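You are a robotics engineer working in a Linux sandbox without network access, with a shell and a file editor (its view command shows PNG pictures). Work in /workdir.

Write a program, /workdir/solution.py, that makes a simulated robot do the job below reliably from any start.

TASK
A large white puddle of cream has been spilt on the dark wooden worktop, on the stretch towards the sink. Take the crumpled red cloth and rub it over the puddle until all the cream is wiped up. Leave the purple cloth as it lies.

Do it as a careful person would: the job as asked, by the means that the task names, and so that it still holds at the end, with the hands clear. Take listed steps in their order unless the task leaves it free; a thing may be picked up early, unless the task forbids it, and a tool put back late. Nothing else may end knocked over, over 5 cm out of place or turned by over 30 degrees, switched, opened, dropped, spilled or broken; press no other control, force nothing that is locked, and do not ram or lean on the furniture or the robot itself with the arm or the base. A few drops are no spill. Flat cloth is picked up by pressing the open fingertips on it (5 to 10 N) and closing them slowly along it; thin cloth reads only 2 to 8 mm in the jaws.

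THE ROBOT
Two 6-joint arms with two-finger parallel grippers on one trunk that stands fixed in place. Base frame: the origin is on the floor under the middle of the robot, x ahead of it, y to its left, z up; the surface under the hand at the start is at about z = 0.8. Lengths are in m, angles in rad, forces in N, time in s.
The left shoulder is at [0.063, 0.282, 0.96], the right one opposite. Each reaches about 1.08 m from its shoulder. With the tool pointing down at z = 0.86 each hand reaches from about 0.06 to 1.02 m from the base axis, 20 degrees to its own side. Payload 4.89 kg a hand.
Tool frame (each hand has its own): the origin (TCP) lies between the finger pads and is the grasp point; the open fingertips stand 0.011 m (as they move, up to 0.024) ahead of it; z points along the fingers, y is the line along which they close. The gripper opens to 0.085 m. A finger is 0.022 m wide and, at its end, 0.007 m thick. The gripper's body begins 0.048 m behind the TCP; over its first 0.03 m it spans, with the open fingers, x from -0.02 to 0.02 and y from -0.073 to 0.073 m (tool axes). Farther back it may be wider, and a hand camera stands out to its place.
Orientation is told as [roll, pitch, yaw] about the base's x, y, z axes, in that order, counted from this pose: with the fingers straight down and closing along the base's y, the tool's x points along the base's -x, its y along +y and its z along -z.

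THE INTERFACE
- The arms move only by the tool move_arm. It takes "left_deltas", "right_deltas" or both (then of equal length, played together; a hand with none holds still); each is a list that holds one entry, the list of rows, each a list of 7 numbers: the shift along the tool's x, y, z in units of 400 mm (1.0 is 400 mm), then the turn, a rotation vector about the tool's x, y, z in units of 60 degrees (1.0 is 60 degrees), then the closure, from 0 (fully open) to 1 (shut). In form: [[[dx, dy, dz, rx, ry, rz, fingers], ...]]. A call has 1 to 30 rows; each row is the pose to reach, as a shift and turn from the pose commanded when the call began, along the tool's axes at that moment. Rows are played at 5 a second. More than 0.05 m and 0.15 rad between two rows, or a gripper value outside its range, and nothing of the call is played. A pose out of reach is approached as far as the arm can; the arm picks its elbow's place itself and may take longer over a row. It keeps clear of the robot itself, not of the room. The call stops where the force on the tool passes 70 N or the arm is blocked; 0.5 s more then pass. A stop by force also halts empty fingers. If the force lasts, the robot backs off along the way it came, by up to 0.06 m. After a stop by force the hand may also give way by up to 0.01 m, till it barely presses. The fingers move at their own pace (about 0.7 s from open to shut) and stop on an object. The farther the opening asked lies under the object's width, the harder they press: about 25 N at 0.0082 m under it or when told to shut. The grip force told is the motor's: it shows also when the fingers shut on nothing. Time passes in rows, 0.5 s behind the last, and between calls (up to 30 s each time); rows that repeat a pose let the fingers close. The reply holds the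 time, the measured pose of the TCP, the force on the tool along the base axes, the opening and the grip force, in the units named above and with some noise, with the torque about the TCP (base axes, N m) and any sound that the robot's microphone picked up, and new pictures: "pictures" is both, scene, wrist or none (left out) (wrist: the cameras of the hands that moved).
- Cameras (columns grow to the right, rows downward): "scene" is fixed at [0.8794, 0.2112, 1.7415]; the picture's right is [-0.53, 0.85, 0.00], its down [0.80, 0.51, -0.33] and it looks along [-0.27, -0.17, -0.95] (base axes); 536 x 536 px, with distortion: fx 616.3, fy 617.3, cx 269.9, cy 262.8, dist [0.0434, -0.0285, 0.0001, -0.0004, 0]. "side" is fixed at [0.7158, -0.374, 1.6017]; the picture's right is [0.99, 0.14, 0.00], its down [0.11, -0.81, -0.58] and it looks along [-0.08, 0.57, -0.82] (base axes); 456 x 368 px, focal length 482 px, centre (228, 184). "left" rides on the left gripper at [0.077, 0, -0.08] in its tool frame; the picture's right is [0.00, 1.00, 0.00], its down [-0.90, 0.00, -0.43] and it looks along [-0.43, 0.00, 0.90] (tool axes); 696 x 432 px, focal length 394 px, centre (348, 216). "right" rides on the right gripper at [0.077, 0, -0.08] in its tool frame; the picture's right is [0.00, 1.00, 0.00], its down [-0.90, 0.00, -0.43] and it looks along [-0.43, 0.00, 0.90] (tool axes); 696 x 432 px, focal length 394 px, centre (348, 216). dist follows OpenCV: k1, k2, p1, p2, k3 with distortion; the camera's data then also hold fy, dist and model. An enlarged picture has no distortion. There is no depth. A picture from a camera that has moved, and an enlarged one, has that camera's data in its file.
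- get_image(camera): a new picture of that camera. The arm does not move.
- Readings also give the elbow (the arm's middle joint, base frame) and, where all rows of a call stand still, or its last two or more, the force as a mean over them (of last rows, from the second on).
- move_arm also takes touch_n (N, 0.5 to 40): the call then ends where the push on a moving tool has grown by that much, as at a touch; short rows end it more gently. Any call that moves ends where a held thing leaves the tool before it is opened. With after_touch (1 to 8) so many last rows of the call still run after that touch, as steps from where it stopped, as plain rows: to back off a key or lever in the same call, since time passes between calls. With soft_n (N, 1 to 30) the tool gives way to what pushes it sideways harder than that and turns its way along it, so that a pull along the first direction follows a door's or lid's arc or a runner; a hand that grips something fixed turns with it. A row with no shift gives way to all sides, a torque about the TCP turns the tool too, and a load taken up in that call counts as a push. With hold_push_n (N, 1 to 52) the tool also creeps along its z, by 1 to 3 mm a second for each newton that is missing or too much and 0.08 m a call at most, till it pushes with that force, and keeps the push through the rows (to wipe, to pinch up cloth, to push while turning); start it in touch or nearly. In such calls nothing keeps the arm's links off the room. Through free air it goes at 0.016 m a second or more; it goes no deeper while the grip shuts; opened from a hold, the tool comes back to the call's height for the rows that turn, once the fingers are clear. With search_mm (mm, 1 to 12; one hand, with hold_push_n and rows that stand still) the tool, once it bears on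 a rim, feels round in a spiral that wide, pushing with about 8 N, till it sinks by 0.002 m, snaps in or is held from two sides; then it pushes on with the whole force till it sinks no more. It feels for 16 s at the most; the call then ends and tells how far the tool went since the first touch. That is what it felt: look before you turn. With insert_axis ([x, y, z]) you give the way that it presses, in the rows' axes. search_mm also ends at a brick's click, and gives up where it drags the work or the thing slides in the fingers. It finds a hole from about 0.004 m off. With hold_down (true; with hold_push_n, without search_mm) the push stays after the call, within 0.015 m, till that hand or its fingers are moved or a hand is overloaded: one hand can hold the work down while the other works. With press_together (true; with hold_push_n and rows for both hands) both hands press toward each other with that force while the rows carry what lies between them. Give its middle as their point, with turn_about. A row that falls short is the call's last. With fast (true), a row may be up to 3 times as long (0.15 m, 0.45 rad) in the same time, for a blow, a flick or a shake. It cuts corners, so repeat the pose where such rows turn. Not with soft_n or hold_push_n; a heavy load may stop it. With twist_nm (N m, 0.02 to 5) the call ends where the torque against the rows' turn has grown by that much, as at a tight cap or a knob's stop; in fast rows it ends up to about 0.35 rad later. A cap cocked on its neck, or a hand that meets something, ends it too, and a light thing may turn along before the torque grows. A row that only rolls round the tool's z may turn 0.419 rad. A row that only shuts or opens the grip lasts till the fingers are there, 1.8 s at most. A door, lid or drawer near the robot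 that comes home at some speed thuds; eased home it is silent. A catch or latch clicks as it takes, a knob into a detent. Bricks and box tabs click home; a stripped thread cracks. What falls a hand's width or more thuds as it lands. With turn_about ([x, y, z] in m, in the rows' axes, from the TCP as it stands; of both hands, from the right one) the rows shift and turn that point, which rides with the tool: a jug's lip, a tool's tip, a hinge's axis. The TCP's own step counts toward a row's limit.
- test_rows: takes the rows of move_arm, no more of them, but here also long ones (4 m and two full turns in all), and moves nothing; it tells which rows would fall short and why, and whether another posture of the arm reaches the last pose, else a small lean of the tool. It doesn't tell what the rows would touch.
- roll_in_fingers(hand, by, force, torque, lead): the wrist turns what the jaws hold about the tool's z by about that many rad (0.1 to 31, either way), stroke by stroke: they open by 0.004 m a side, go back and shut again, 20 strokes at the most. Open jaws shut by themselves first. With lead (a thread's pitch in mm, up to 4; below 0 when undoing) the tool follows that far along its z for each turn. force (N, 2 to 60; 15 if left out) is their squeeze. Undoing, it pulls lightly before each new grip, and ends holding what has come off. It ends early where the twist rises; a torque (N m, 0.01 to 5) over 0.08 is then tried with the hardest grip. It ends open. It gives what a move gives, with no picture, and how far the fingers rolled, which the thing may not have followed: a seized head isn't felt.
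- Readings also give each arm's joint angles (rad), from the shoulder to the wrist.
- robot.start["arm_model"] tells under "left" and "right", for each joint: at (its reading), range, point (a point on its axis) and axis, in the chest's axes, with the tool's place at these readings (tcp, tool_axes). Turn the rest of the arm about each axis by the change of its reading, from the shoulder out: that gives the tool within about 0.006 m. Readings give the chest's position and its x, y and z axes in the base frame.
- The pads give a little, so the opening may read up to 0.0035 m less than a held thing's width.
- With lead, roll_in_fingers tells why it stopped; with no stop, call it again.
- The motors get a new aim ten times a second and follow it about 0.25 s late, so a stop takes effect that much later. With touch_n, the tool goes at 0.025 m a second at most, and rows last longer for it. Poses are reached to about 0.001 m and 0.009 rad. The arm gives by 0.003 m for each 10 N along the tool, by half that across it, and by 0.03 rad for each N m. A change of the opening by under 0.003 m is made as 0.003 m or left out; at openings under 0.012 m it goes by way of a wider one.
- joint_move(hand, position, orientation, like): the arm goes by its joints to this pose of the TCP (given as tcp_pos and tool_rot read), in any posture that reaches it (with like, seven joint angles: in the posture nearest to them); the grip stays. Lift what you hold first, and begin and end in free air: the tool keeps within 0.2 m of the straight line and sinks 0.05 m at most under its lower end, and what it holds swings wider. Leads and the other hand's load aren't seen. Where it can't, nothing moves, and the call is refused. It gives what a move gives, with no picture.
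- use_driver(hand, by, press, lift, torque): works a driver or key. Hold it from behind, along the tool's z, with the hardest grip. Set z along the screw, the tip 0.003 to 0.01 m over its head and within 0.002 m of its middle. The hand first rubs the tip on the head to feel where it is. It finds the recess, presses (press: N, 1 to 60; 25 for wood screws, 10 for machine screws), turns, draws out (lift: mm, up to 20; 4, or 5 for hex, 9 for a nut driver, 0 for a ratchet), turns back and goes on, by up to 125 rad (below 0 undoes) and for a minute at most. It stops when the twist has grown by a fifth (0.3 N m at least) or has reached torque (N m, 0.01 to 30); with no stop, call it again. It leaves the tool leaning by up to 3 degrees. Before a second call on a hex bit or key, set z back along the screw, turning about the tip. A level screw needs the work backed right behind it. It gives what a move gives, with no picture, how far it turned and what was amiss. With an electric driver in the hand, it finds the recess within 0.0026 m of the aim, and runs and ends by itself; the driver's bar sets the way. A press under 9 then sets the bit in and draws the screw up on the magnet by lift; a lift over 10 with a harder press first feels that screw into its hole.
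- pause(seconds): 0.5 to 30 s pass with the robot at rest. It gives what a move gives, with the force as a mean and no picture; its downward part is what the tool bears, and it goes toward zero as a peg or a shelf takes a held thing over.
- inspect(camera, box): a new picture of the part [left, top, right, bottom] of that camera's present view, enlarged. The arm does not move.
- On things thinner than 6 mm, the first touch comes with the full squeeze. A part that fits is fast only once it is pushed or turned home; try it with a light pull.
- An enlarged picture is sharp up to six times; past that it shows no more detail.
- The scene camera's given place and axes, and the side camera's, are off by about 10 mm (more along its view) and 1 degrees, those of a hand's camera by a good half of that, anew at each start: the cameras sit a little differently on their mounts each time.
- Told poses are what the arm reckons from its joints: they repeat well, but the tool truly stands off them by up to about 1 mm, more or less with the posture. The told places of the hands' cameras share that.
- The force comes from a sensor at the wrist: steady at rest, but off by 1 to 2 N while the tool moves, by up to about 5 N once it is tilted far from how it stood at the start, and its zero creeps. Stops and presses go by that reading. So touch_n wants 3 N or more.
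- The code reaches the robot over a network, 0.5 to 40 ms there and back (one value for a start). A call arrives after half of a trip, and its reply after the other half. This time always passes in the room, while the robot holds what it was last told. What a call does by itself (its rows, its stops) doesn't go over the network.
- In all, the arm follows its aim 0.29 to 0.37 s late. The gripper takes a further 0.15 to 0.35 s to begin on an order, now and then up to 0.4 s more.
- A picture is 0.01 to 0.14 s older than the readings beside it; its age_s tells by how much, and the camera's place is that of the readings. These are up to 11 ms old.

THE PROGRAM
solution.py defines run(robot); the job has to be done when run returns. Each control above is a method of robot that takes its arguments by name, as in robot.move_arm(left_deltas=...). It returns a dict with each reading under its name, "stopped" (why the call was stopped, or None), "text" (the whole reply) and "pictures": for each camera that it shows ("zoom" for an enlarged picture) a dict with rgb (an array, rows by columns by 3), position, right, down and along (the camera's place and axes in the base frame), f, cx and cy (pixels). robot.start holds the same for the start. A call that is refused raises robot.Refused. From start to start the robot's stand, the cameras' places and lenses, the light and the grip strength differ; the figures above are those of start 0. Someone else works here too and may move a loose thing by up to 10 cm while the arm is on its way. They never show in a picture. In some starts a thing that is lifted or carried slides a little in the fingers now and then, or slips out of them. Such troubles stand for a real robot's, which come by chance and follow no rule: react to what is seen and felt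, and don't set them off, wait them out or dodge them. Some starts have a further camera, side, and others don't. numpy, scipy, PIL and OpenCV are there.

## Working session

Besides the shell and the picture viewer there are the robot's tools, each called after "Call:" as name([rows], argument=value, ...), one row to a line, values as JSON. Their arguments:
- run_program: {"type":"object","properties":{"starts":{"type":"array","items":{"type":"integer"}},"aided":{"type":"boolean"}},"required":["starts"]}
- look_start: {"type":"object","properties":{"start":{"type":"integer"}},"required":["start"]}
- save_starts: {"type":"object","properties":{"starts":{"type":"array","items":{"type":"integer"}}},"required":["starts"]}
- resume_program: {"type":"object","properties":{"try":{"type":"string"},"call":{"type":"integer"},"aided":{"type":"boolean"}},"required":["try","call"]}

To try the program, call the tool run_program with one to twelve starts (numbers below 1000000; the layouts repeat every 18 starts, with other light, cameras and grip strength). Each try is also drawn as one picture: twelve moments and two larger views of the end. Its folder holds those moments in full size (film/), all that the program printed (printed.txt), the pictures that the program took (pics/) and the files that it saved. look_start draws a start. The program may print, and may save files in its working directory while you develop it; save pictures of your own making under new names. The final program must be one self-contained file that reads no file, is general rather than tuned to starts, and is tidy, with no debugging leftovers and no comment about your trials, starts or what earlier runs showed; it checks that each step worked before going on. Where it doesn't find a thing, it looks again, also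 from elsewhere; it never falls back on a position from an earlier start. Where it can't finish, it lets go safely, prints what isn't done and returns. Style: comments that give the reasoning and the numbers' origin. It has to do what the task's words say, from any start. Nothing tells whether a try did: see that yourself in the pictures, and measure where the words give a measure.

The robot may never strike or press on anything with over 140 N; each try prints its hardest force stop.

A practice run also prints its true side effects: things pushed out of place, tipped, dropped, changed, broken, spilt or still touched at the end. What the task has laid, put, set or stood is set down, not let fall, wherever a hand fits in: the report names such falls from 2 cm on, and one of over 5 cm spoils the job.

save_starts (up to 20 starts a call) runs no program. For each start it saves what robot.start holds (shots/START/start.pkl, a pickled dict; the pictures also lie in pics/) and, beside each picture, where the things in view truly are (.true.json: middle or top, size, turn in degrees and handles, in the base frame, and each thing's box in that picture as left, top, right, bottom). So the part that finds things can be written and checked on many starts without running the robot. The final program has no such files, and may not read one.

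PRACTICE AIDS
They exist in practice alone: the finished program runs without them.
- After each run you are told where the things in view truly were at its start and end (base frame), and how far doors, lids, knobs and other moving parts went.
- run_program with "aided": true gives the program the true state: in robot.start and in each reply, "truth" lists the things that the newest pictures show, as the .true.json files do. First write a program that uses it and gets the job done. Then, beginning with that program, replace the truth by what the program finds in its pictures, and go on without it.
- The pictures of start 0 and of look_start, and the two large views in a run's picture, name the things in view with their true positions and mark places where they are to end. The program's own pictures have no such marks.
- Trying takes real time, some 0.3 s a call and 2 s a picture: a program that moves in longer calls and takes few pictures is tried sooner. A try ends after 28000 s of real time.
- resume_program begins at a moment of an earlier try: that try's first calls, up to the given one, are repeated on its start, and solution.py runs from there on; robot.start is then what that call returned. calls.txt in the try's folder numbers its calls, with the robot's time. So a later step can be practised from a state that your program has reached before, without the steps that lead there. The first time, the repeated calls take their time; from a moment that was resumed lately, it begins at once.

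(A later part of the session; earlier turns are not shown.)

View /workdir/v/m_scene.png

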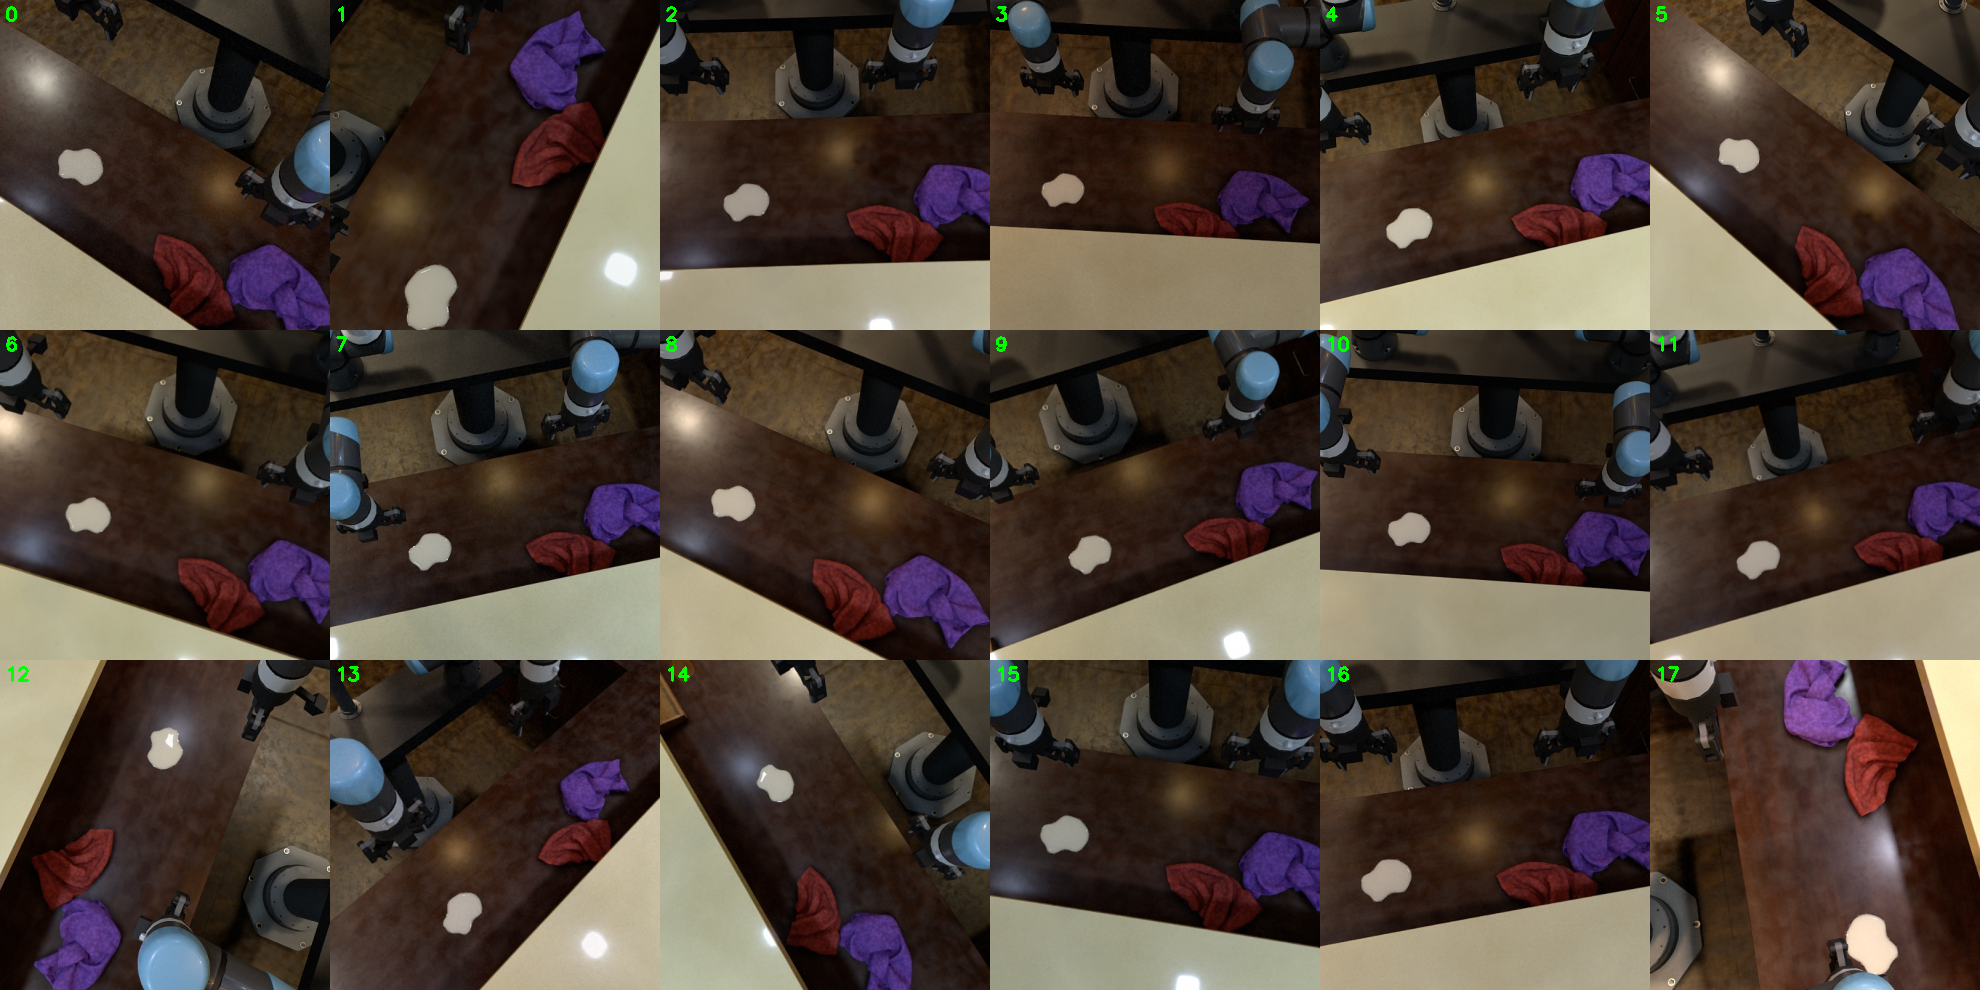

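View /workdir/v/m_right.png

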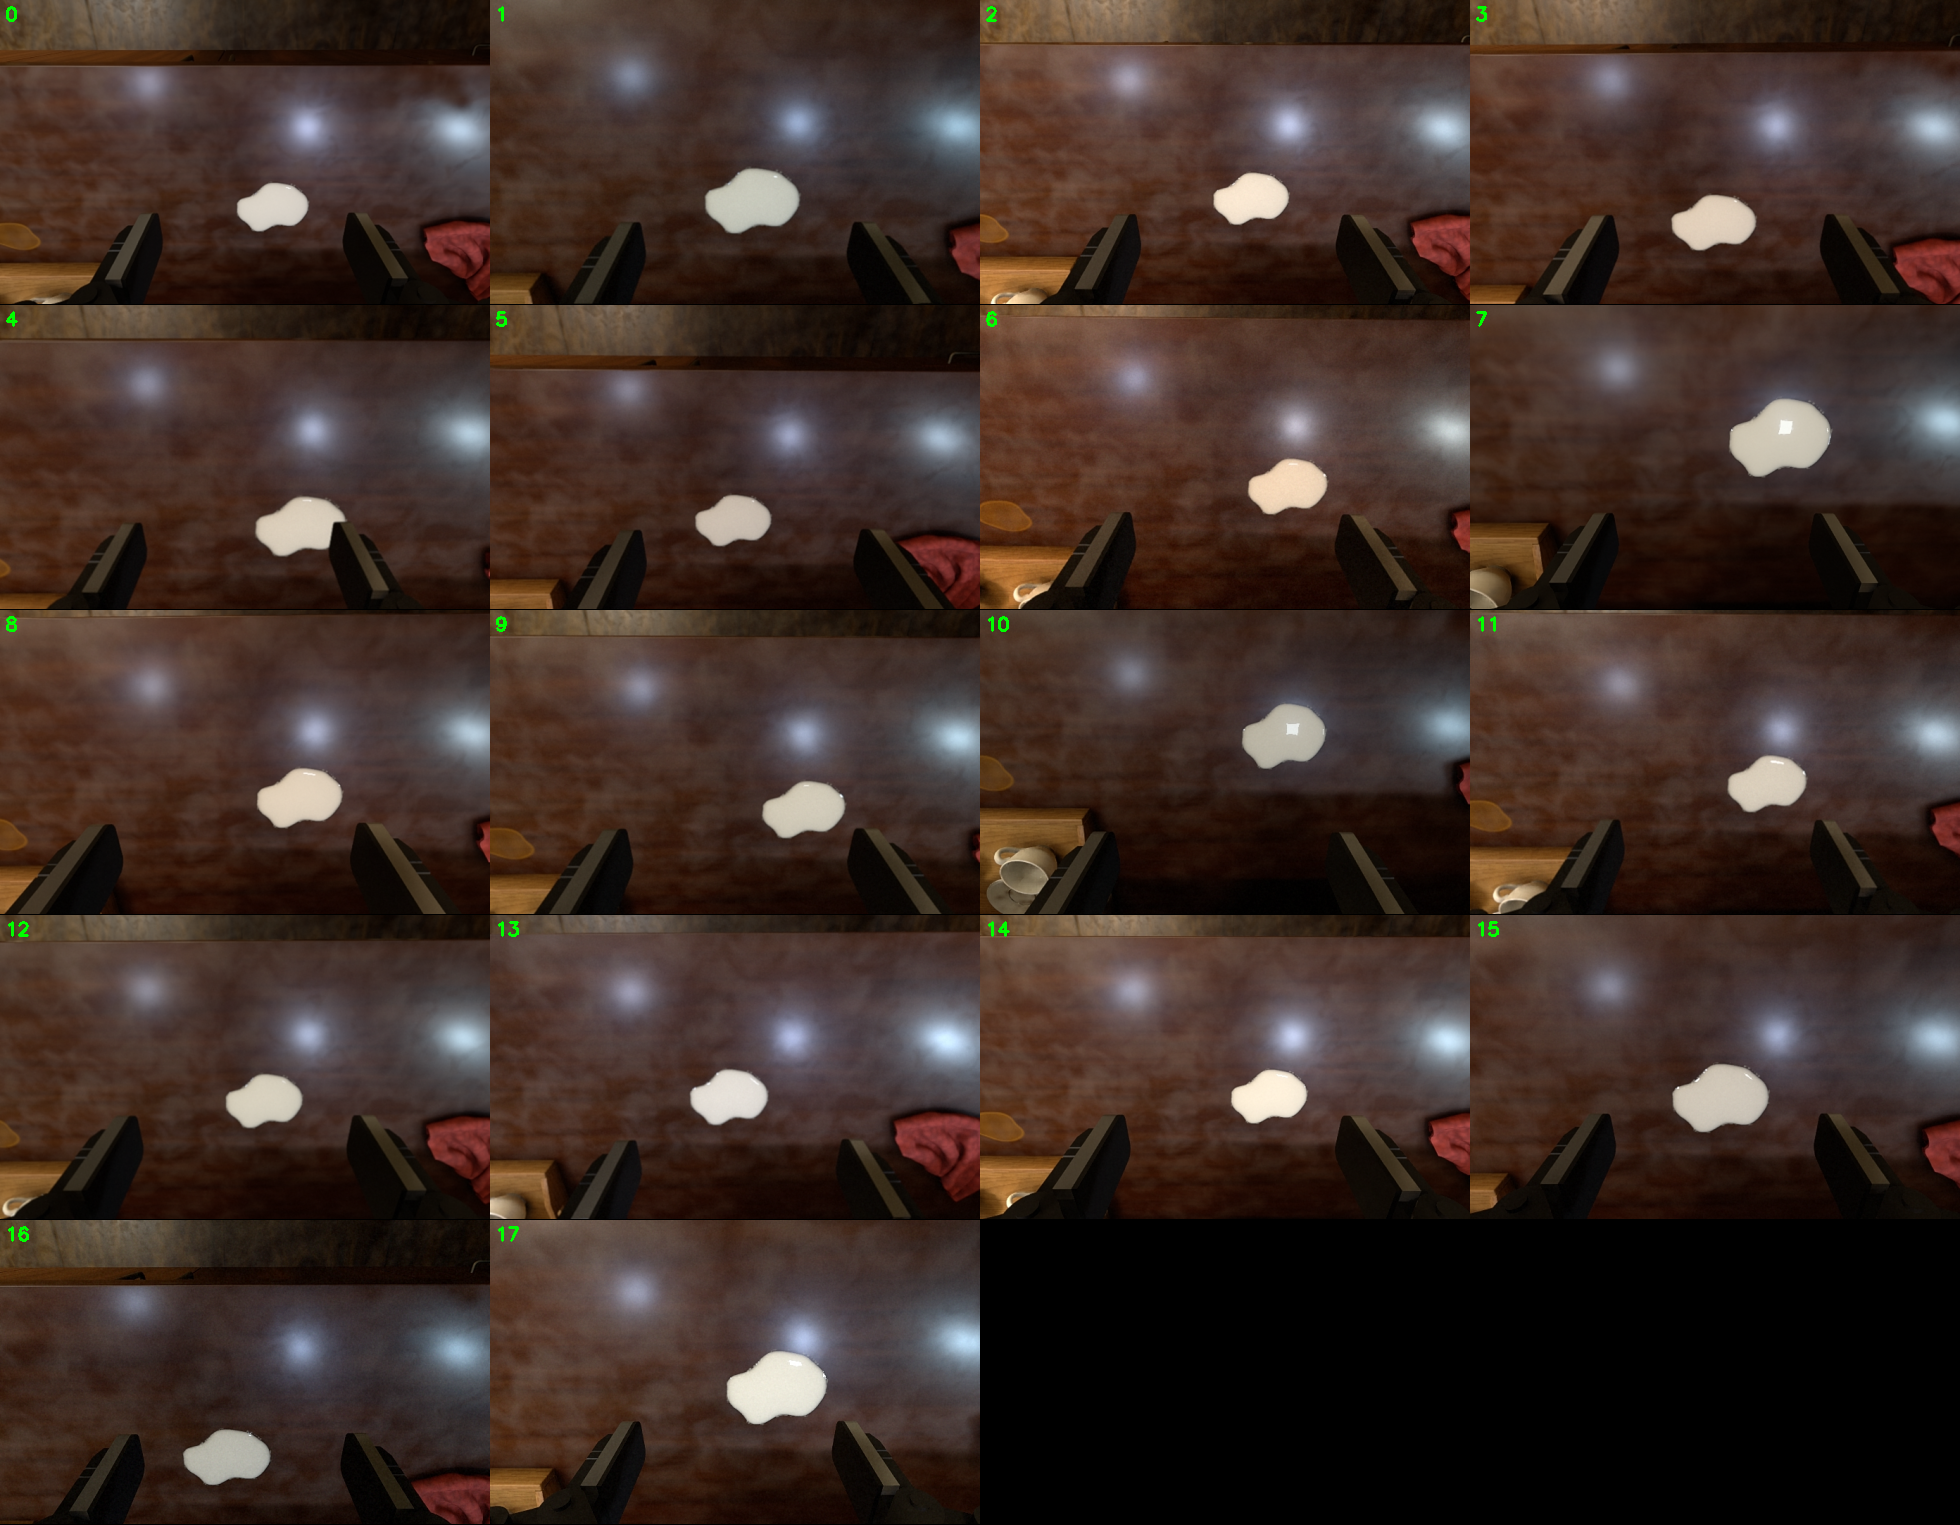

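View /workdir/v/m_left.png

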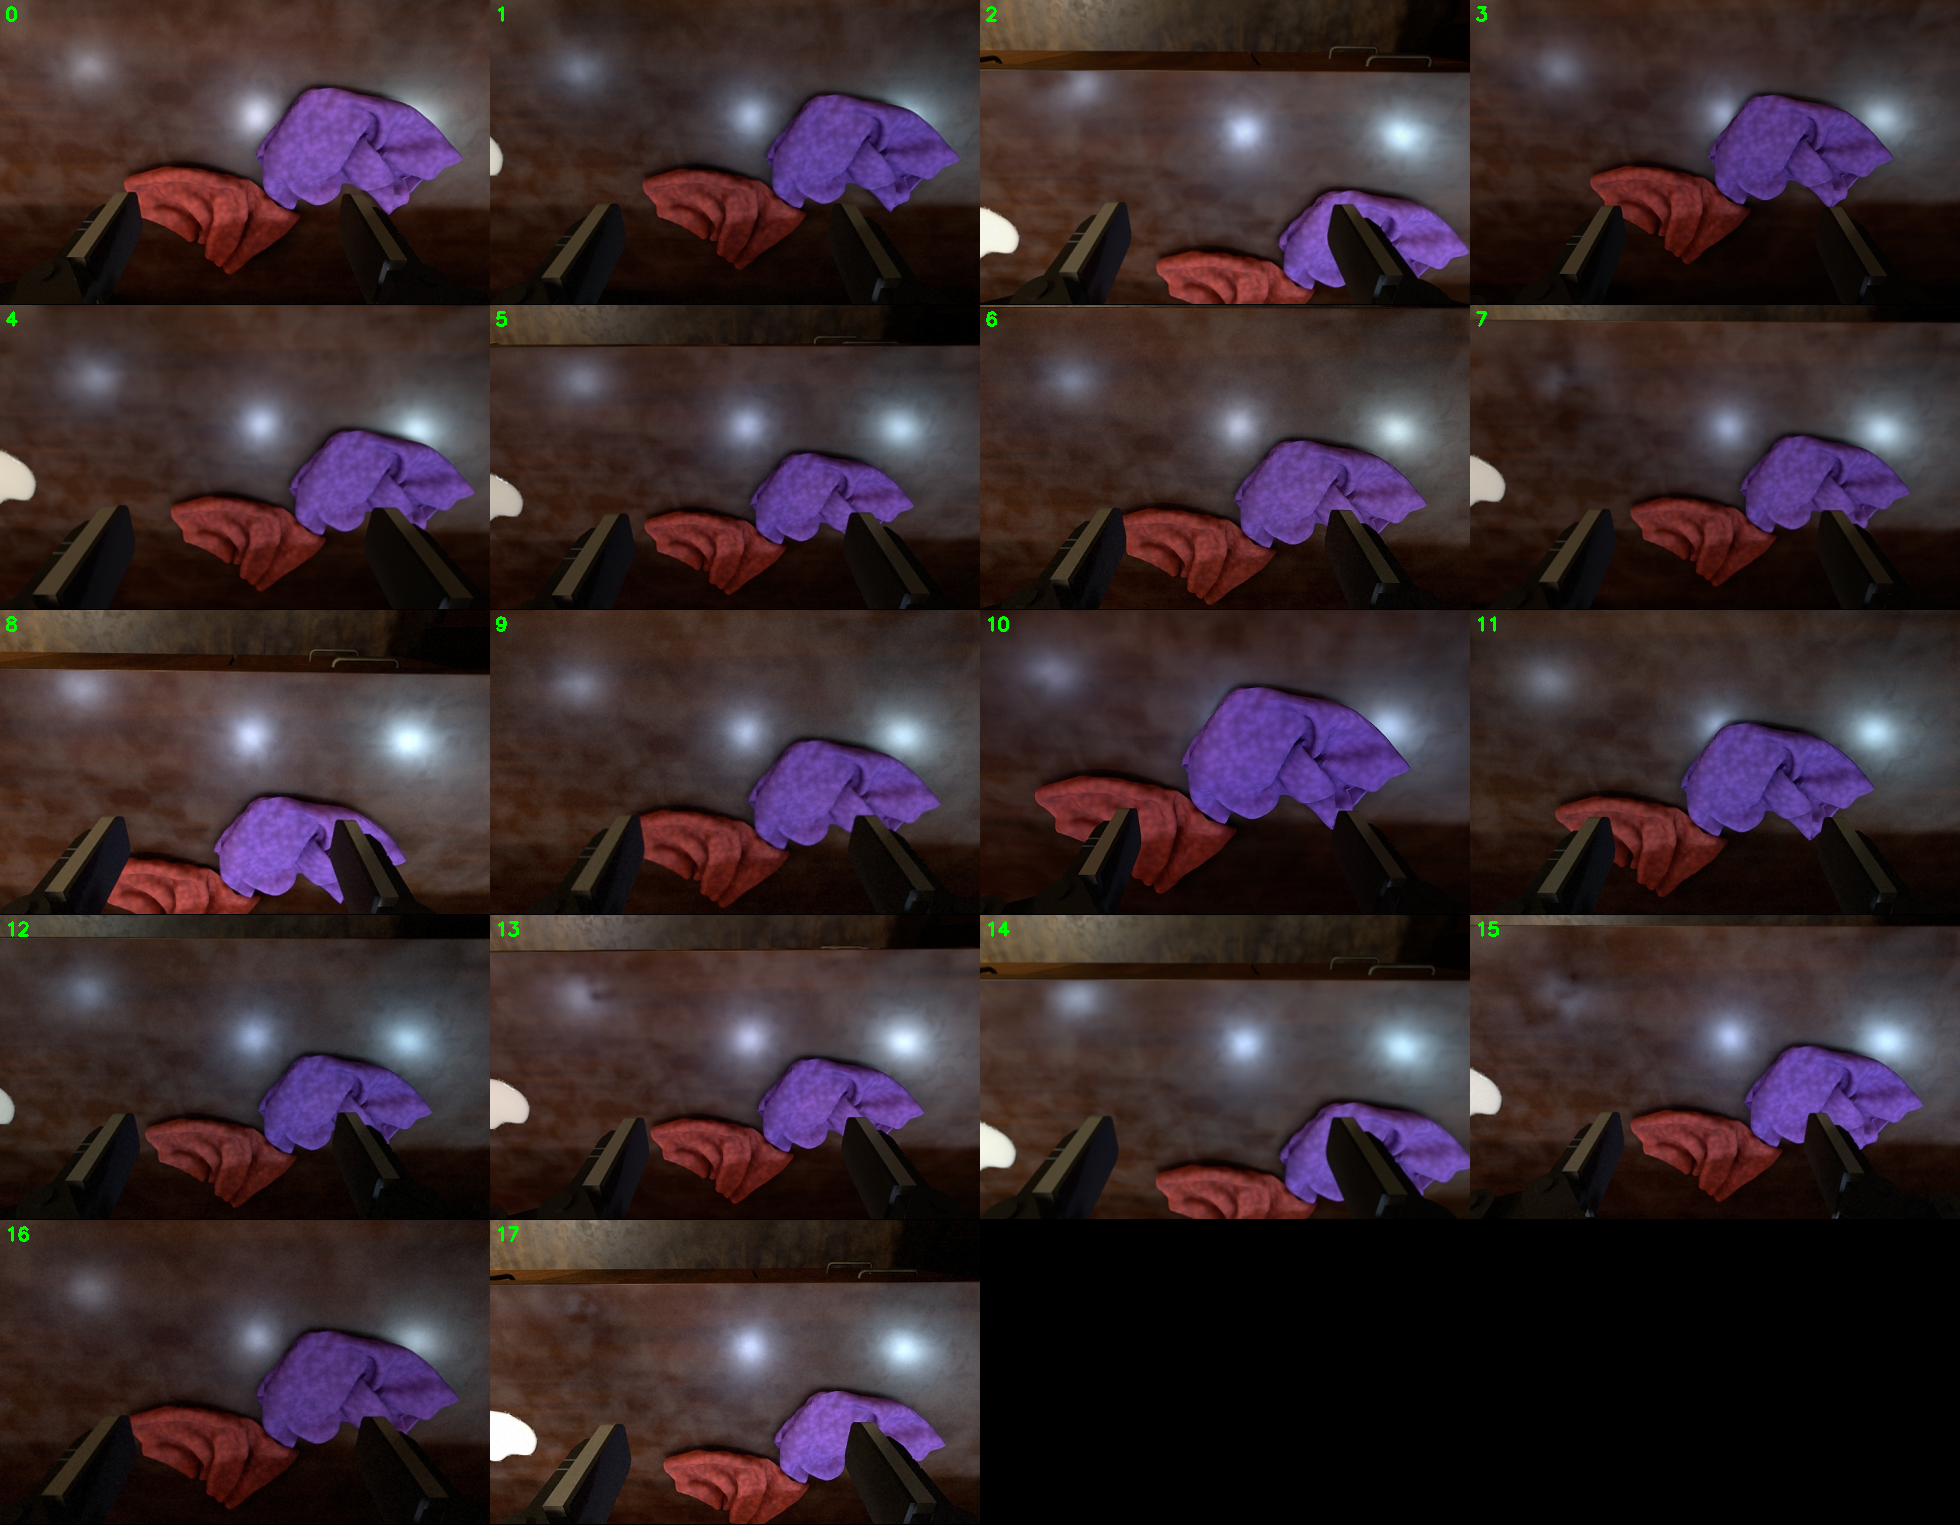

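View /workdir/v/m_side.png

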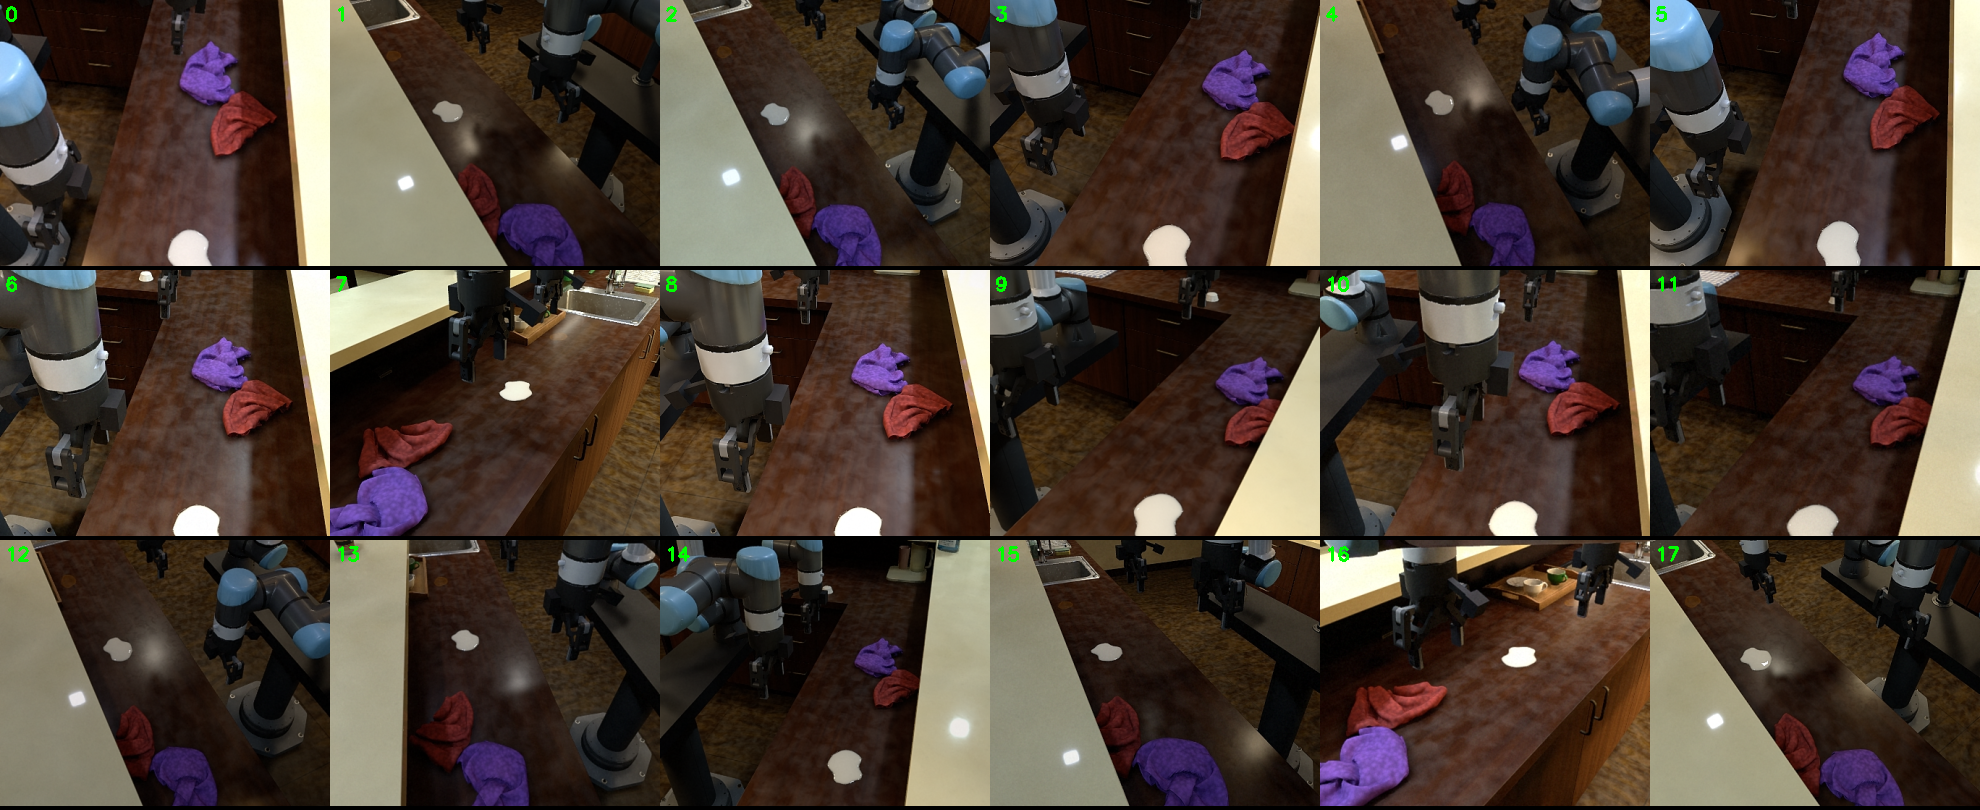

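```bash
cd /workdir; cat > geo.py <<'E'
import pickle,numpy as np,cv2,json
def rays(p,uv):
    uv=np.asarray(uv,float).reshape(-1,2)
    K=np.array([[p['f'],0,p['cx']],[0,p.get('fy',p['f']),p['cy']],[0,0,1]])
    n=cv2.undistortPoints(uv[:,None],K,np.asarray(p.get('dist',np.zeros(5)),float))[:,0]
    return n[:,:1]*p['right']+n[:,1:]*p['down']+p['along']
def onz(p,uv,z):
    r=rays(p,uv); return p['position']+r*((z-p['position'][2])/r[:,2:])
def load(s): return pickle.load(open(f'/workdir/shots/{s}/start.pkl','rb'))
def truth(s):
    return {o['name'].split()[0]:o for o in json.load(open(f'/workdir/shots/{s}/pics/000_left.true.json'))['things']}
E
python3 - <<'E'
from geo import *
A=[];B=[]
for s in range(18):
    d=load(s); off=truth(s)['red']['centre'][0]-0.844; offy=truth(s)['red']['centre'][1]-0.259
    for cam in ('scene','side'):
        p=d['pictures'][cam]; im=cv2.GaussianBlur(p['rgb'],(0,0),1)
        m=((im[...,1]>90)&(im[...,1].astype(int)>im[...,2])&(im[...,0]>80)).astype(np.uint8)
        n,l,st,_=cv2.connectedComponentsWithStats(m); k=1+np.argmax(st[1:,4])
        c=max(cv2.findContours((l==k).astype(np.uint8),0,1)[0],key=len)[:,0]
        h,w=m.shape; c=c[(c[:,0]>3)&(c[:,0]<w-4)&(c[:,1]>3)&(c[:,1]<h-4)]
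        r=rays(p,c); sl=r[:,0]/-r[:,2]
        q=np.percentile(sl,20)
        print(s,cam,round(off,3),round(offy,3),p['position'],np.round(np.percentile(sl,[10,50,90]),3))
        if np.ptp(np.percentile(sl,[10,90]))<0.03:
            q=np.median(sl); A.append([1,q]);B.append(p['position'][0]-off+q*p['position'][2])
A=np.array(A);B=np.array(B); x=np.linalg.lstsq(A,B,rcond=None)[0]; print(x,np.round(A@x-B,3))
for s in range(18):
    d=load(s); p=d['pictures']['right']; im=p['rgb']
    m=(im.min(2)>110).astype(np.uint8)
    n,l,st,cen=cv2.connectedComponentsWithStats(m)
    k=max(range(1,n),key=lambda k:st[k,4]*(abs(cen[k,0]-400)<150)*(cen[k,1]>150))
    v,u=np.nonzero(l==k); P=onz(p,np.c_[u,v],0.8)
    print(s,P.mean(0).round(3),P.min(0).round(3),P.max(0).round(3),np.median(im[l==k],0))
E
```

```text
0 scene 0.0 0.0 [0.8794 0.2112 1.7415] [0.029 0.03  0.03 ]
0 side 0.0 0.0 [ 0.7158 -0.374   1.6017] [0.333 0.335 0.339]
1 scene -0.05 -0.1 [ 0.8207 -0.2096  1.6976] [0.054 0.056 0.058]
1 side -0.05 -0.1 [0.9411 0.5205 1.5073] [-0.512 -0.199 -0.19 ]
2 scene 0.0 -0.05 [0.8807 0.0349 1.7391] [0.022 0.024 0.049]
2 side 0.0 -0.05 [1.0176 0.7703 1.8173] [-0.153 -0.152 -0.151]
3 scene 0.0 0.0 [1.0714 0.1362 2.0524] [-0.175 -0.172 -0.17 ]
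3 side 0.0 0.0 [ 0.8333 -0.436   1.5259] [0.141 0.144 0.152]
4 scene -0.05 -0.1 [ 0.9134 -0.0889  1.7132] [-0.099 -0.095 -0.091]
4 side -0.05 -0.1 [0.889  0.6193 1.9141] [-0.032 -0.027 -0.021]
5 scene 0.0 -0.05 [0.8694 0.1808 1.7365] [0.056 0.057 0.057]
5 side 0.0 -0.05 [ 0.74   -0.4141  1.5943] [0.293 0.296 0.298]
6 scene 0.0 0.0 [0.8368 0.1209 1.7607] [0.092 0.094 0.096]
6 side 0.0 0.0 [ 0.7412 -0.5192  1.4818] [0.362 0.364 0.366]
7 scene -0.05 -0.1 [ 0.9156 -0.0613  2.0842] [-0.05  -0.049 -0.026]
7 side -0.05 -0.1 [0.2486 0.6015 1.3718] [1.841 1.931 3.492]
8 scene 0.0 -0.05 [0.8495 0.1519 1.7498] [0.064 0.066 0.069]
8 side 0.0 -0.05 [ 0.7432 -0.5863  1.4424] [0.381 0.385 0.388]
9 scene 0.0 0.0 [ 0.9199 -0.0329  2.1008] [-0.026 -0.025  0.122]
9 side 0.0 0.0 [ 0.9568 -0.5219  1.4121] [-0.166 -0.162 -0.154]
10 scene -0.05 -0.1 [9.6740e-01 4.0000e-04 2.0751e+00] [-0.118 -0.112 -0.106]
10 side -0.05 -0.1 [ 0.7343 -0.6445  1.4337] [0.307 0.309 0.316]
11 scene 0.0 -0.05 [ 0.9559 -0.0739  1.7115] [-0.08  -0.078 -0.076]
11 side 0.0 -0.05 [ 0.9151 -0.5769  1.397 ] [-0.069 -0.048 -0.039]
12 scene 0.0 -0.05 [0.6214 0.1548 1.7639] [0.407 0.422 0.423]
12 side 0.0 -0.05 [0.964  0.7258 1.8714] [-0.071 -0.069 -0.067]
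13 scene 0.0 -0.05 [ 0.8574 -0.1711  1.6943] [0.027 0.031 0.034]
13 side 0.0 -0.05 [0.7951 0.6627 1.4986] [0.248 0.252 0.697]
14 scene 0.0 -0.05 [0.7265 0.0877 1.7673] [0.25  0.261 0.264]
14 side 0.0 -0.05 [ 0.8817 -0.8665  1.6036] [0.056 0.061 0.083]
15 scene 0.0 -0.05 [0.8685 0.074  1.7436] [0.066 0.074 0.185]
15 side 0.0 -0.05 [0.9416 0.715  1.3657] [-0.149 -0.143 -0.131]
16 scene 0.0 -0.05 [0.9739 0.0119 1.7053] [-0.126 -0.122 -0.118]
16 side 0.0 -0.05 [0.2307 0.6129 1.3675] [2.062 2.56  3.315]
17 scene 0.0 -0.05 [ 0.6079 -0.1571  1.73  ] [0.408 0.414 0.421]
17 side 0.0 -0.05 [0.9874 0.508  1.5599] [-0.505 -0.174 -0.165]
[0.90201037 1.05296268] [ 0.002  0.003 -0.005  0.005  0.001  0.003  0.     0.001 -0.014 -0.006
  0.002 -0.001  0.005 -0.013  0.006  0.009  0.003 -0.001 -0.    -0.003
 -0.019 -0.005  0.025 -0.011 -0.013  0.005  0.007  0.014]
0 [ 0.74  -0.131  0.8  ] [ 0.693 -0.191  0.8  ] [ 0.792 -0.072  0.8  ] [215. 208. 198.]
1 [ 0.694 -0.228  0.8  ] [ 0.646 -0.291  0.8  ] [ 0.747 -0.167  0.8  ] [196. 196. 184.]
2 [ 0.74  -0.176  0.8  ] [ 0.691 -0.238  0.8  ] [ 0.792 -0.116  0.8  ] [245. 227. 206.]
3 [ 0.736 -0.129  0.8  ] [ 0.688 -0.191  0.8  ] [ 0.788 -0.069  0.8  ] [222. 204. 184.]
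4 [ 0.688 -0.243  0.8  ] [ 0.642 -0.3    0.8  ] [ 0.739 -0.184  0.8  ] [215. 203. 185.]
5 [ 0.749 -0.182  0.8  ] [ 0.698 -0.245  0.8  ] [ 0.802 -0.121  0.8  ] [199. 186. 172.]
6 [ 0.735 -0.127  0.8  ] [ 0.686 -0.19   0.8  ] [ 0.787 -0.067  0.8  ] [240. 213. 183.]
7 [ 0.69  -0.235  0.8  ] [ 0.642 -0.296  0.8  ] [ 0.742 -0.175  0.8  ] [203. 196. 179.]
8 [ 0.736 -0.181  0.8  ] [ 0.686 -0.245  0.8  ] [ 0.79  -0.119  0.8  ] [223. 206. 185.]
9 [ 0.744 -0.13   0.8  ] [ 0.694 -0.194  0.8  ] [ 0.798 -0.069  0.8  ] [206. 199. 182.]
10 [ 0.692 -0.232  0.8  ] [ 0.643 -0.294  0.8  ] [ 0.745 -0.171  0.8  ] [184. 179. 165.]
11 [ 0.739 -0.184  0.8  ] [ 0.692 -0.245  0.8  ] [ 0.791 -0.126  0.8  ] [213. 202. 184.]
12 [ 0.728 -0.18   0.8  ] [ 0.68  -0.243  0.8  ] [ 0.78  -0.121  0.8  ] [211. 204. 187.]
13 [ 0.745 -0.18   0.8  ] [ 0.697 -0.243  0.8  ] [ 0.798 -0.12   0.8  ] [226. 220. 213.]
14 [ 0.732 -0.177  0.8  ] [ 0.684 -0.239  0.8  ] [ 0.785 -0.116  0.8  ] [250. 237. 216.]
15 [ 0.732 -0.184  0.8  ] [ 0.684 -0.245  0.8  ] [ 0.784 -0.124  0.8  ] [204. 195. 181.]
16 [ 0.738 -0.184  0.8  ] [ 0.69  -0.246  0.8  ] [ 0.789 -0.125  0.8  ] [179. 178. 167.]
17 [ 0.722 -0.174  0.8  ] [ 0.647 -0.241  0.8  ] [ 0.788 -0.121  0.8  ] [231. 228. 214.]
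```

View /workdir/shots/16/pics/000_side.png

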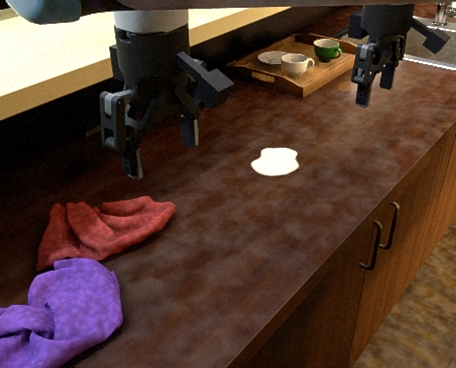

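```bash
cd /workdir; cat > lib.py <<'E'
import numpy as np, cv2
from scipy.spatial.transform import Rotation as Rot
DOWN=np.diag([-1.,1.,-1.])
def rot(rpy): return Rot.from_euler('xyz',rpy).as_matrix()@DOWN
class Bot:
    def __init__(s,robot):
        s.r=robot; s.last=robot.start; s.grip={h:(0. if robot.start[h+'_opening']>0.08 else 1.) for h in('left','right')}
    def pose(s,h): return np.array(s.last[h+'_tcp_pos']),rot(s.last[h+'_tool_rot'])
    def log(s,tag,h):
        l=s.last; print(tag,'t',l['clock'],h,l[h+'_tcp_pos'],l[h+'_tool_rot'],'F',l[h+'_ft_force'],'op',l[h+'_opening'],l[h+'_gripper_force'],'stop',l['stopped'])
        ex=[x for x in l['text'].split('\n') if not x.startswith(('clock','left_','right_','chest'))]
        if ex: print('    ',ex)
        for o in l.get('truth',[]) or []:
            if isinstance(o,dict): print('      ',{k:v for k,v in o.items() if k in('name','centre','top_z','corners','lies_open')})
    def path(s,h,pts,rpy=None,grip=None,step=0.03,tag='',hold=0,**kw):
        p0,R0=s.pose(h); R1=R0 if rpy is None else rot(rpy)
        rv=Rot.from_matrix(R0.T@R1).as_rotvec()
        P=[]; a=p0
        for b in pts:
            b=np.array(b,float); n=max(1,int(np.ceil(np.linalg.norm(b-a)/step)))
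            if len(pts)==1: n=max(n,int(np.ceil(np.linalg.norm(rv)/0.12)))
            P+=[a+(b-a)*(i+1)/n for i in range(n)]; a=b
        g=s.grip[h] if grip is None else grip; s.grip[h]=g
        rows=[[*(R0.T@(p-p0)/0.4),*(rv*(i+1)/len(P)/(np.pi/3)),g] for i,p in enumerate(P)]
        rows+=[rows[-1]]*hold
        s.last=s.r.move_arm(**{h+'_deltas':[[[float(x) for x in r] for r in rows]]},**kw); s.log(tag,h); return s.last
    def rows(s,h,rows,tag='',**kw):
        s.grip[h]=rows[-1][6]
        s.last=s.r.move_arm(**{h+'_deltas':[[[float(x) for x in r] for r in rows]]},**kw); s.log(tag,h); return s.last
    def pic(s,c):
        r=s.r.get_image(camera=c); return r['pictures'][c]
E
cat > e1.py <<'E'
def run(robot):
    b=Bot(robot)
    print(robot.start.get('truth'))
    T={o['name'].split()[0]:o for o in robot.start['truth']}
    c=np.array(T['red']['centre']); pud=c+[-0.105,-0.39,0]
    b.path('right',[[pud[0]-0.15,pud[1]-0.33,1.08]],rpy=[0.6,0,0],tag='right aside',pictures='wrist')
    a=0.35; ax=np.array([np.sin(a),0,-np.cos(a)])
    g=np.array([c[0]-0.015,c[1]-0.005,0.815])
    b.path('left',[g-ax*0.17],rpy=[0,-a,0],tag='above',pictures='both')
    b.path('left',[g-ax*0.05],tag='near',pictures='wrist')
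    b.path('left',[g+ax*0.02],step=0.005,touch_n=5,tag='touch',pictures='wrist')
    b.rows('left',[[0,0,0,0,0,0,min(1,i/12)] for i in range(16)],hold_push_n=7,tag='close',pictures='both')
    b.pic('side')
    p,_=b.pose('left')
    b.path('left',[p+[-0.02,-0.02,0.05]],step=0.015,tag='lift',pictures='both')
    b.path('left',[[pud[0],p[1]-0.12,1.02]],rpy=[0,0,0],step=0.02,tag='lift2',pictures='both')
    b.pic('side'); b.pic('right')
    b.path('left',[[pud[0],pud[1],1.02]],tag='over',pictures='both')
    b.pic('right')
    b.path('left',[[pud[0],pud[1],0.86]],step=0.02,tag='down',pictures='both')
    b.pic('right')
    b.path('left',[[pud[0],pud[1],0.80]],step=0.005,touch_n=5,tag='touch',pictures='both')
    b.pic('right')
    p,_=b.pose('left')
    b.path('left',[p+[0,-0.08,0],p+[0,0.08,0],p+[0,0.2,0]],step=0.02,hold_push_n=8,tag='wipe',pictures='both')
    b.pic('right');b.pic('side')
E
cat lib.py e1.py > solution.py
```

```text
(no output)
```

Call:
run_program(starts=[16], aided=true)

```text
start 16: the program ran to its end; ended at 28 s after 19 calls; force stops 0; side effects: red cloth is still touched; red cloth was laid on the spill, not wiped over it; picture: runs/002_start16/film.png
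truly, at the start (base frame, m): red cleaning cloth middle [0.844, 0.209, 0.814], its own corners [[0.946, 0.236, 0.802], [0.865, 0.147, 0.805], [0.855, 0.146, 0.802], [0.941, 0.226, 0.802]], 29% lying open; purple cleaning cloth middle [0.743, 0.385, 0.815], its own corners [[0.83, 0.469, 0.81], [0.825, 0.317, 0.811], [0.824, 0.308, 0.802], [0.83, 0.468, 0.802]], 28% lying open
truly, at the end (base frame, m): red cleaning cloth middle [0.742, -0.187, 0.817], its own corners [[0.817, -0.119, 0.802], [0.778, -0.229, 0.802], [0.767, -0.218, 0.802], [0.806, -0.129, 0.805]], 18% lying open; purple cleaning cloth middle [0.743, 0.385, 0.815], its own corners [[0.83, 0.469, 0.81], [0.829, 0.3, 0.802], [0.827, 0.292, 0.802], [0.83, 0.468, 0.802]], 28% lying open
0.836]}
down t 25.1 left [0.7389, -0.1816, 0.861] [-0.005, -0.002, 0.0] F [0.4, -1.1, 0.0] op 0.0136 20.7 stop None
     ["left joints allow a turn about the tool's z of: [3.491, -2.443]"]
       {'name': 'red cleaning cloth', 'centre': [0.742, -0.175, 0.829], 'corners': [[0.78, -0.226, 0.804], [0.821, -0.107, 0.812], [0.692, -0.154, 0.863], [0.669, -0.23, 0.802]], 'top_z': 0.872, 'lies_open': 0.16}
       {'name': 'purple cleaning cloth', 'centre': [0.743, 0.385, 0.815], 'corners': [[0.83, 0.469, 0.81], [0.724, 0.518, 0.815], [0.663, 0.318, 0.81], [0.827, 0.292, 0.802]], 'top_z': 0.838, 'lies_open': 0.28}
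       {'name': 'used white teacup', 'centre': [0.95, -0.6, 0.836]}
touch t 27.1 left [0.7396, -0.1816, 0.8406] [-0.005, -0.002, 0.0] F [0.3, -1.4, 2.6] op 0.0136 21.3 stop stopped in row 7 (left hand): the force on the tool changed by as much as was asked; the commanded pose now lies on the row's line, as far along as the tool got
     ["left joints allow a turn about the tool's z of: [3.491, -2.443]", "stopped in row 7 (left hand): the force on the tool changed by as much as was asked; the commanded pose now lies on the row's line, as far along as the tool got"]
       {'name': 'red cleaning cloth', 'centre': [0.743, -0.175, 0.819], 'corners': [[0.821, -0.121, 0.811], [0.765, -0.1, 0.802], [0.658, -0.212, 0.818], [0.779, -0.229, 0.803]], 'top_z': 0.855, 'lies_open': 0.16}
       {'name': 'purple cleaning cloth', 'centre': [0.743, 0.385, 0.815], 'corners': [[0.83, 0.469, 0.81], [0.724, 0.518, 0.815], [0.663, 0.318, 0.81], [0.827, 0.292, 0.802]], 'top_z': 0.838, 'lies_open': 0.28}
       {'name': 'used white teacup', 'centre': [0.95, -0.6, 0.836]}
wipe t 28.3 left [0.7387, -0.2009, 0.8381] [-0.005, -0.005, 0.0] F [1.1, 0.1, 2.2] op 0.0136 20.5 stop None
     ['left hand out of reach, approached as far as the arm can: row 2 (row 2: joint 3 at its end (1 is at the shoulder); short by 0.019 m and 0.0 rad)', "left joints allow a turn about the tool's z of: [3.665, -2.443]"]
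       {'name': 'red cleaning cloth', 'centre': [0.742, -0.187, 0.817], 'corners': [[0.822, -0.11, 0.815], [0.767, -0.101, 0.804], [0.656, -0.215, 0.814], [0.76, -0.244, 0.813]], 'top_z': 0.852, 'lies_open': 0.18}
       {'name': 'purple cleaning cloth', 'centre': [0.743, 0.385, 0.815], 'corners': [[0.83, 0.469, 0.81], [0.724, 0.518, 0.815], [0.663, 0.318, 0.81], [0.827, 0.292, 0.802]], 'top_z': 0.838, 'lies_open': 0.28}
       {'name': 'used white teacup', 'centre': [0.95, -0.6, 0.836]}
```

```bash
cd /workdir/runs/002_start16; ls . pics film; cat calls.txt; grep -v "'name'" printed.txt | cut -c1-300
```

```text
.:
calls.txt
film
film.png
pics
printed.txt
solution.py

film:
00_0s.png
01_5s.png
02_16s.png
03_16s.png
04_18s.png
05_20s.png
06_23s.png
07_25s.png
08_27s.png
09_27s.png
10_28s.png
11_28s.png

pics:
000_left.json
000_left.png
000_right.json
000_right.png
000_scene.json
000_scene.png
000_side.json
000_side.png
001_right.json
001_right.png
002_left.json
002_left.png
002_scene.json
002_scene.png
003_left.json
003_left.png
004_left.json
004_left.png
005_left.json
005_left.png
005_scene.json
005_scene.png
006_side.json
006_side.png
007_left.json
007_left.png
007_scene.json
007_scene.png
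008_left.json
008_left.png
008_scene.json
008_scene.png
009_side.json
009_side.png
010_right.json
010_right.png
011_left.json
011_left.png
011_scene.json
011_scene.png
012_right.json
012_right.png
013_left.json
013_left.png
013_scene.json
013_scene.png
014_right.json
014_right.png
015_left.json
015_left.png
015_scene.json
015_scene.png
016_right.json
016_right.png
017_left.json
017_left.png
017_scene.json
017_scene.png
018_right.json
018_right.png
019_side.json
019_side.png
1 3.3 s move_arm
2 5.4 s move_arm
3 7.1 s move_arm
4 10.0 s move_arm
5 16.1 s move_arm
6 16.1 s get_image
7 17.6 s move_arm
8 20.3 s move_arm
9 20.3 s get_image
10 20.3 s get_image
11 22.6 s move_arm
12 22.7 s get_image
13 25.1 s move_arm
14 25.2 s get_image
15 27.1 s move_arm
16 27.2 s get_image
17 28.3 s move_arm
18 28.3 s get_image
19 28.3 s get_image
right aside t 3.3 right [0.5897, -0.511, 1.0803] [0.6, -0.005, 0.002] F [3.1, 0.4, 0.7] op 0.0852 0.1 stop None
     ["right joints allow a turn about the tool's z of: [3.665, -2.269]"]
above t 5.4 left [0.7701, 0.204, 0.9748] [0.003, -0.349, 0.0] F [1.3, -1.1, 0.0] op 0.0852 0.0 stop None
     ["left joints allow a turn about the tool's z of: [3.142, -2.793]"]
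near t 7.1 left [0.8125, 0.2039, 0.8618] [0.004, -0.351, 0.0] F [1.6, -1.7, -0.6] op 0.0852 0.1 stop None
     ["left joints allow a turn about the tool's z of: [3.142, -2.793]"]
touch t 10.0 left [0.8287, 0.204, 0.8185] [0.004, -0.352, 0.002] F [1.8, -1.0, 2.0] op 0.0852 0.2 stop stopped in row 12 (left hand): the force on the tool changed by as much as was asked; the commanded pose now lies on the row's line, as far along as the tool got
     ["left joints allow a turn about the tool's z of: [3.142, -2.793]", "stopped in row 12 (left hand): the force on the tool changed by as much as was asked; the commanded pose now lies on the row's line, as far along as the tool got"]
close t 16.1 left [0.8255, 0.2037, 0.8301] [0.002, -0.358, 0.0] F [2.4, -0.5, 9.0] op 0.0148 22.7 stop None
     ["left joints allow a turn about the tool's z of: [3.142, -2.793]"]
lift t 17.6 left [0.8056, 0.1838, 0.875] [0.004, -0.351, -0.002] F [1.0, -0.3, -0.8] op 0.0145 22.0 stop None
     ["left joints allow a turn about the tool's z of: [3.142, -2.793]"]
lift2 t 20.3 left [0.7389, 0.0843, 1.0212] [-0.003, 0.002, 0.0] F [0.5, -0.4, -0.1] op 0.0136 20.9 stop None
     ["left joints allow a turn about the tool's z of: [3.316, -2.793]"]
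over t 22.6 left [0.7385, -0.1258, 1.0192] [-0.005, 0.0, 0.0] F [0.8, 0.6, -0.8] op 0.0136 21.5 stop None
     ['left hand out of reach, approached as far as the arm can: row 8 (row 8: joint 3 at its end (1 is at the shoulder); short by 0.025 m and 0.0 rad)', "left joints allow a turn about the tool's z of: [3.491, -2.443]"]
down t 25.1 left [0.7389, -0.1816, 0.861] [-0.005, -0.002, 0.0] F [0.4, -1.1, 0.0] op 0.0136 20.7 stop None
     ["left joints allow a turn about the tool's z of: [3.491, -2.443]"]
touch t 27.1 left [0.7396, -0.1816, 0.8406] [-0.005, -0.002, 0.0] F [0.3, -1.4, 2.6] op 0.0136 21.3 stop stopped in row 7 (left hand): the force on the tool changed by as much as was asked; the commanded pose now lies on the row's line, as far along as the tool got
     ["left joints allow a turn about the tool's z of: [3.491, -2.443]", "stopped in row 7 (left hand): the force on the tool changed by as much as was asked; the commanded pose now lies on the row's line, as far along as the tool got"]
wipe t 28.3 left [0.7387, -0.2009, 0.8381] [-0.005, -0.005, 0.0] F [1.1, 0.1, 2.2] op 0.0136 20.5 stop None
     ['left hand out of reach, approached as far as the arm can: row 2 (row 2: joint 3 at its end (1 is at the shoulder); short by 0.019 m and 0.0 rad)', "left joints allow a turn about the tool's z of: [3.665, -2.443]"]
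```

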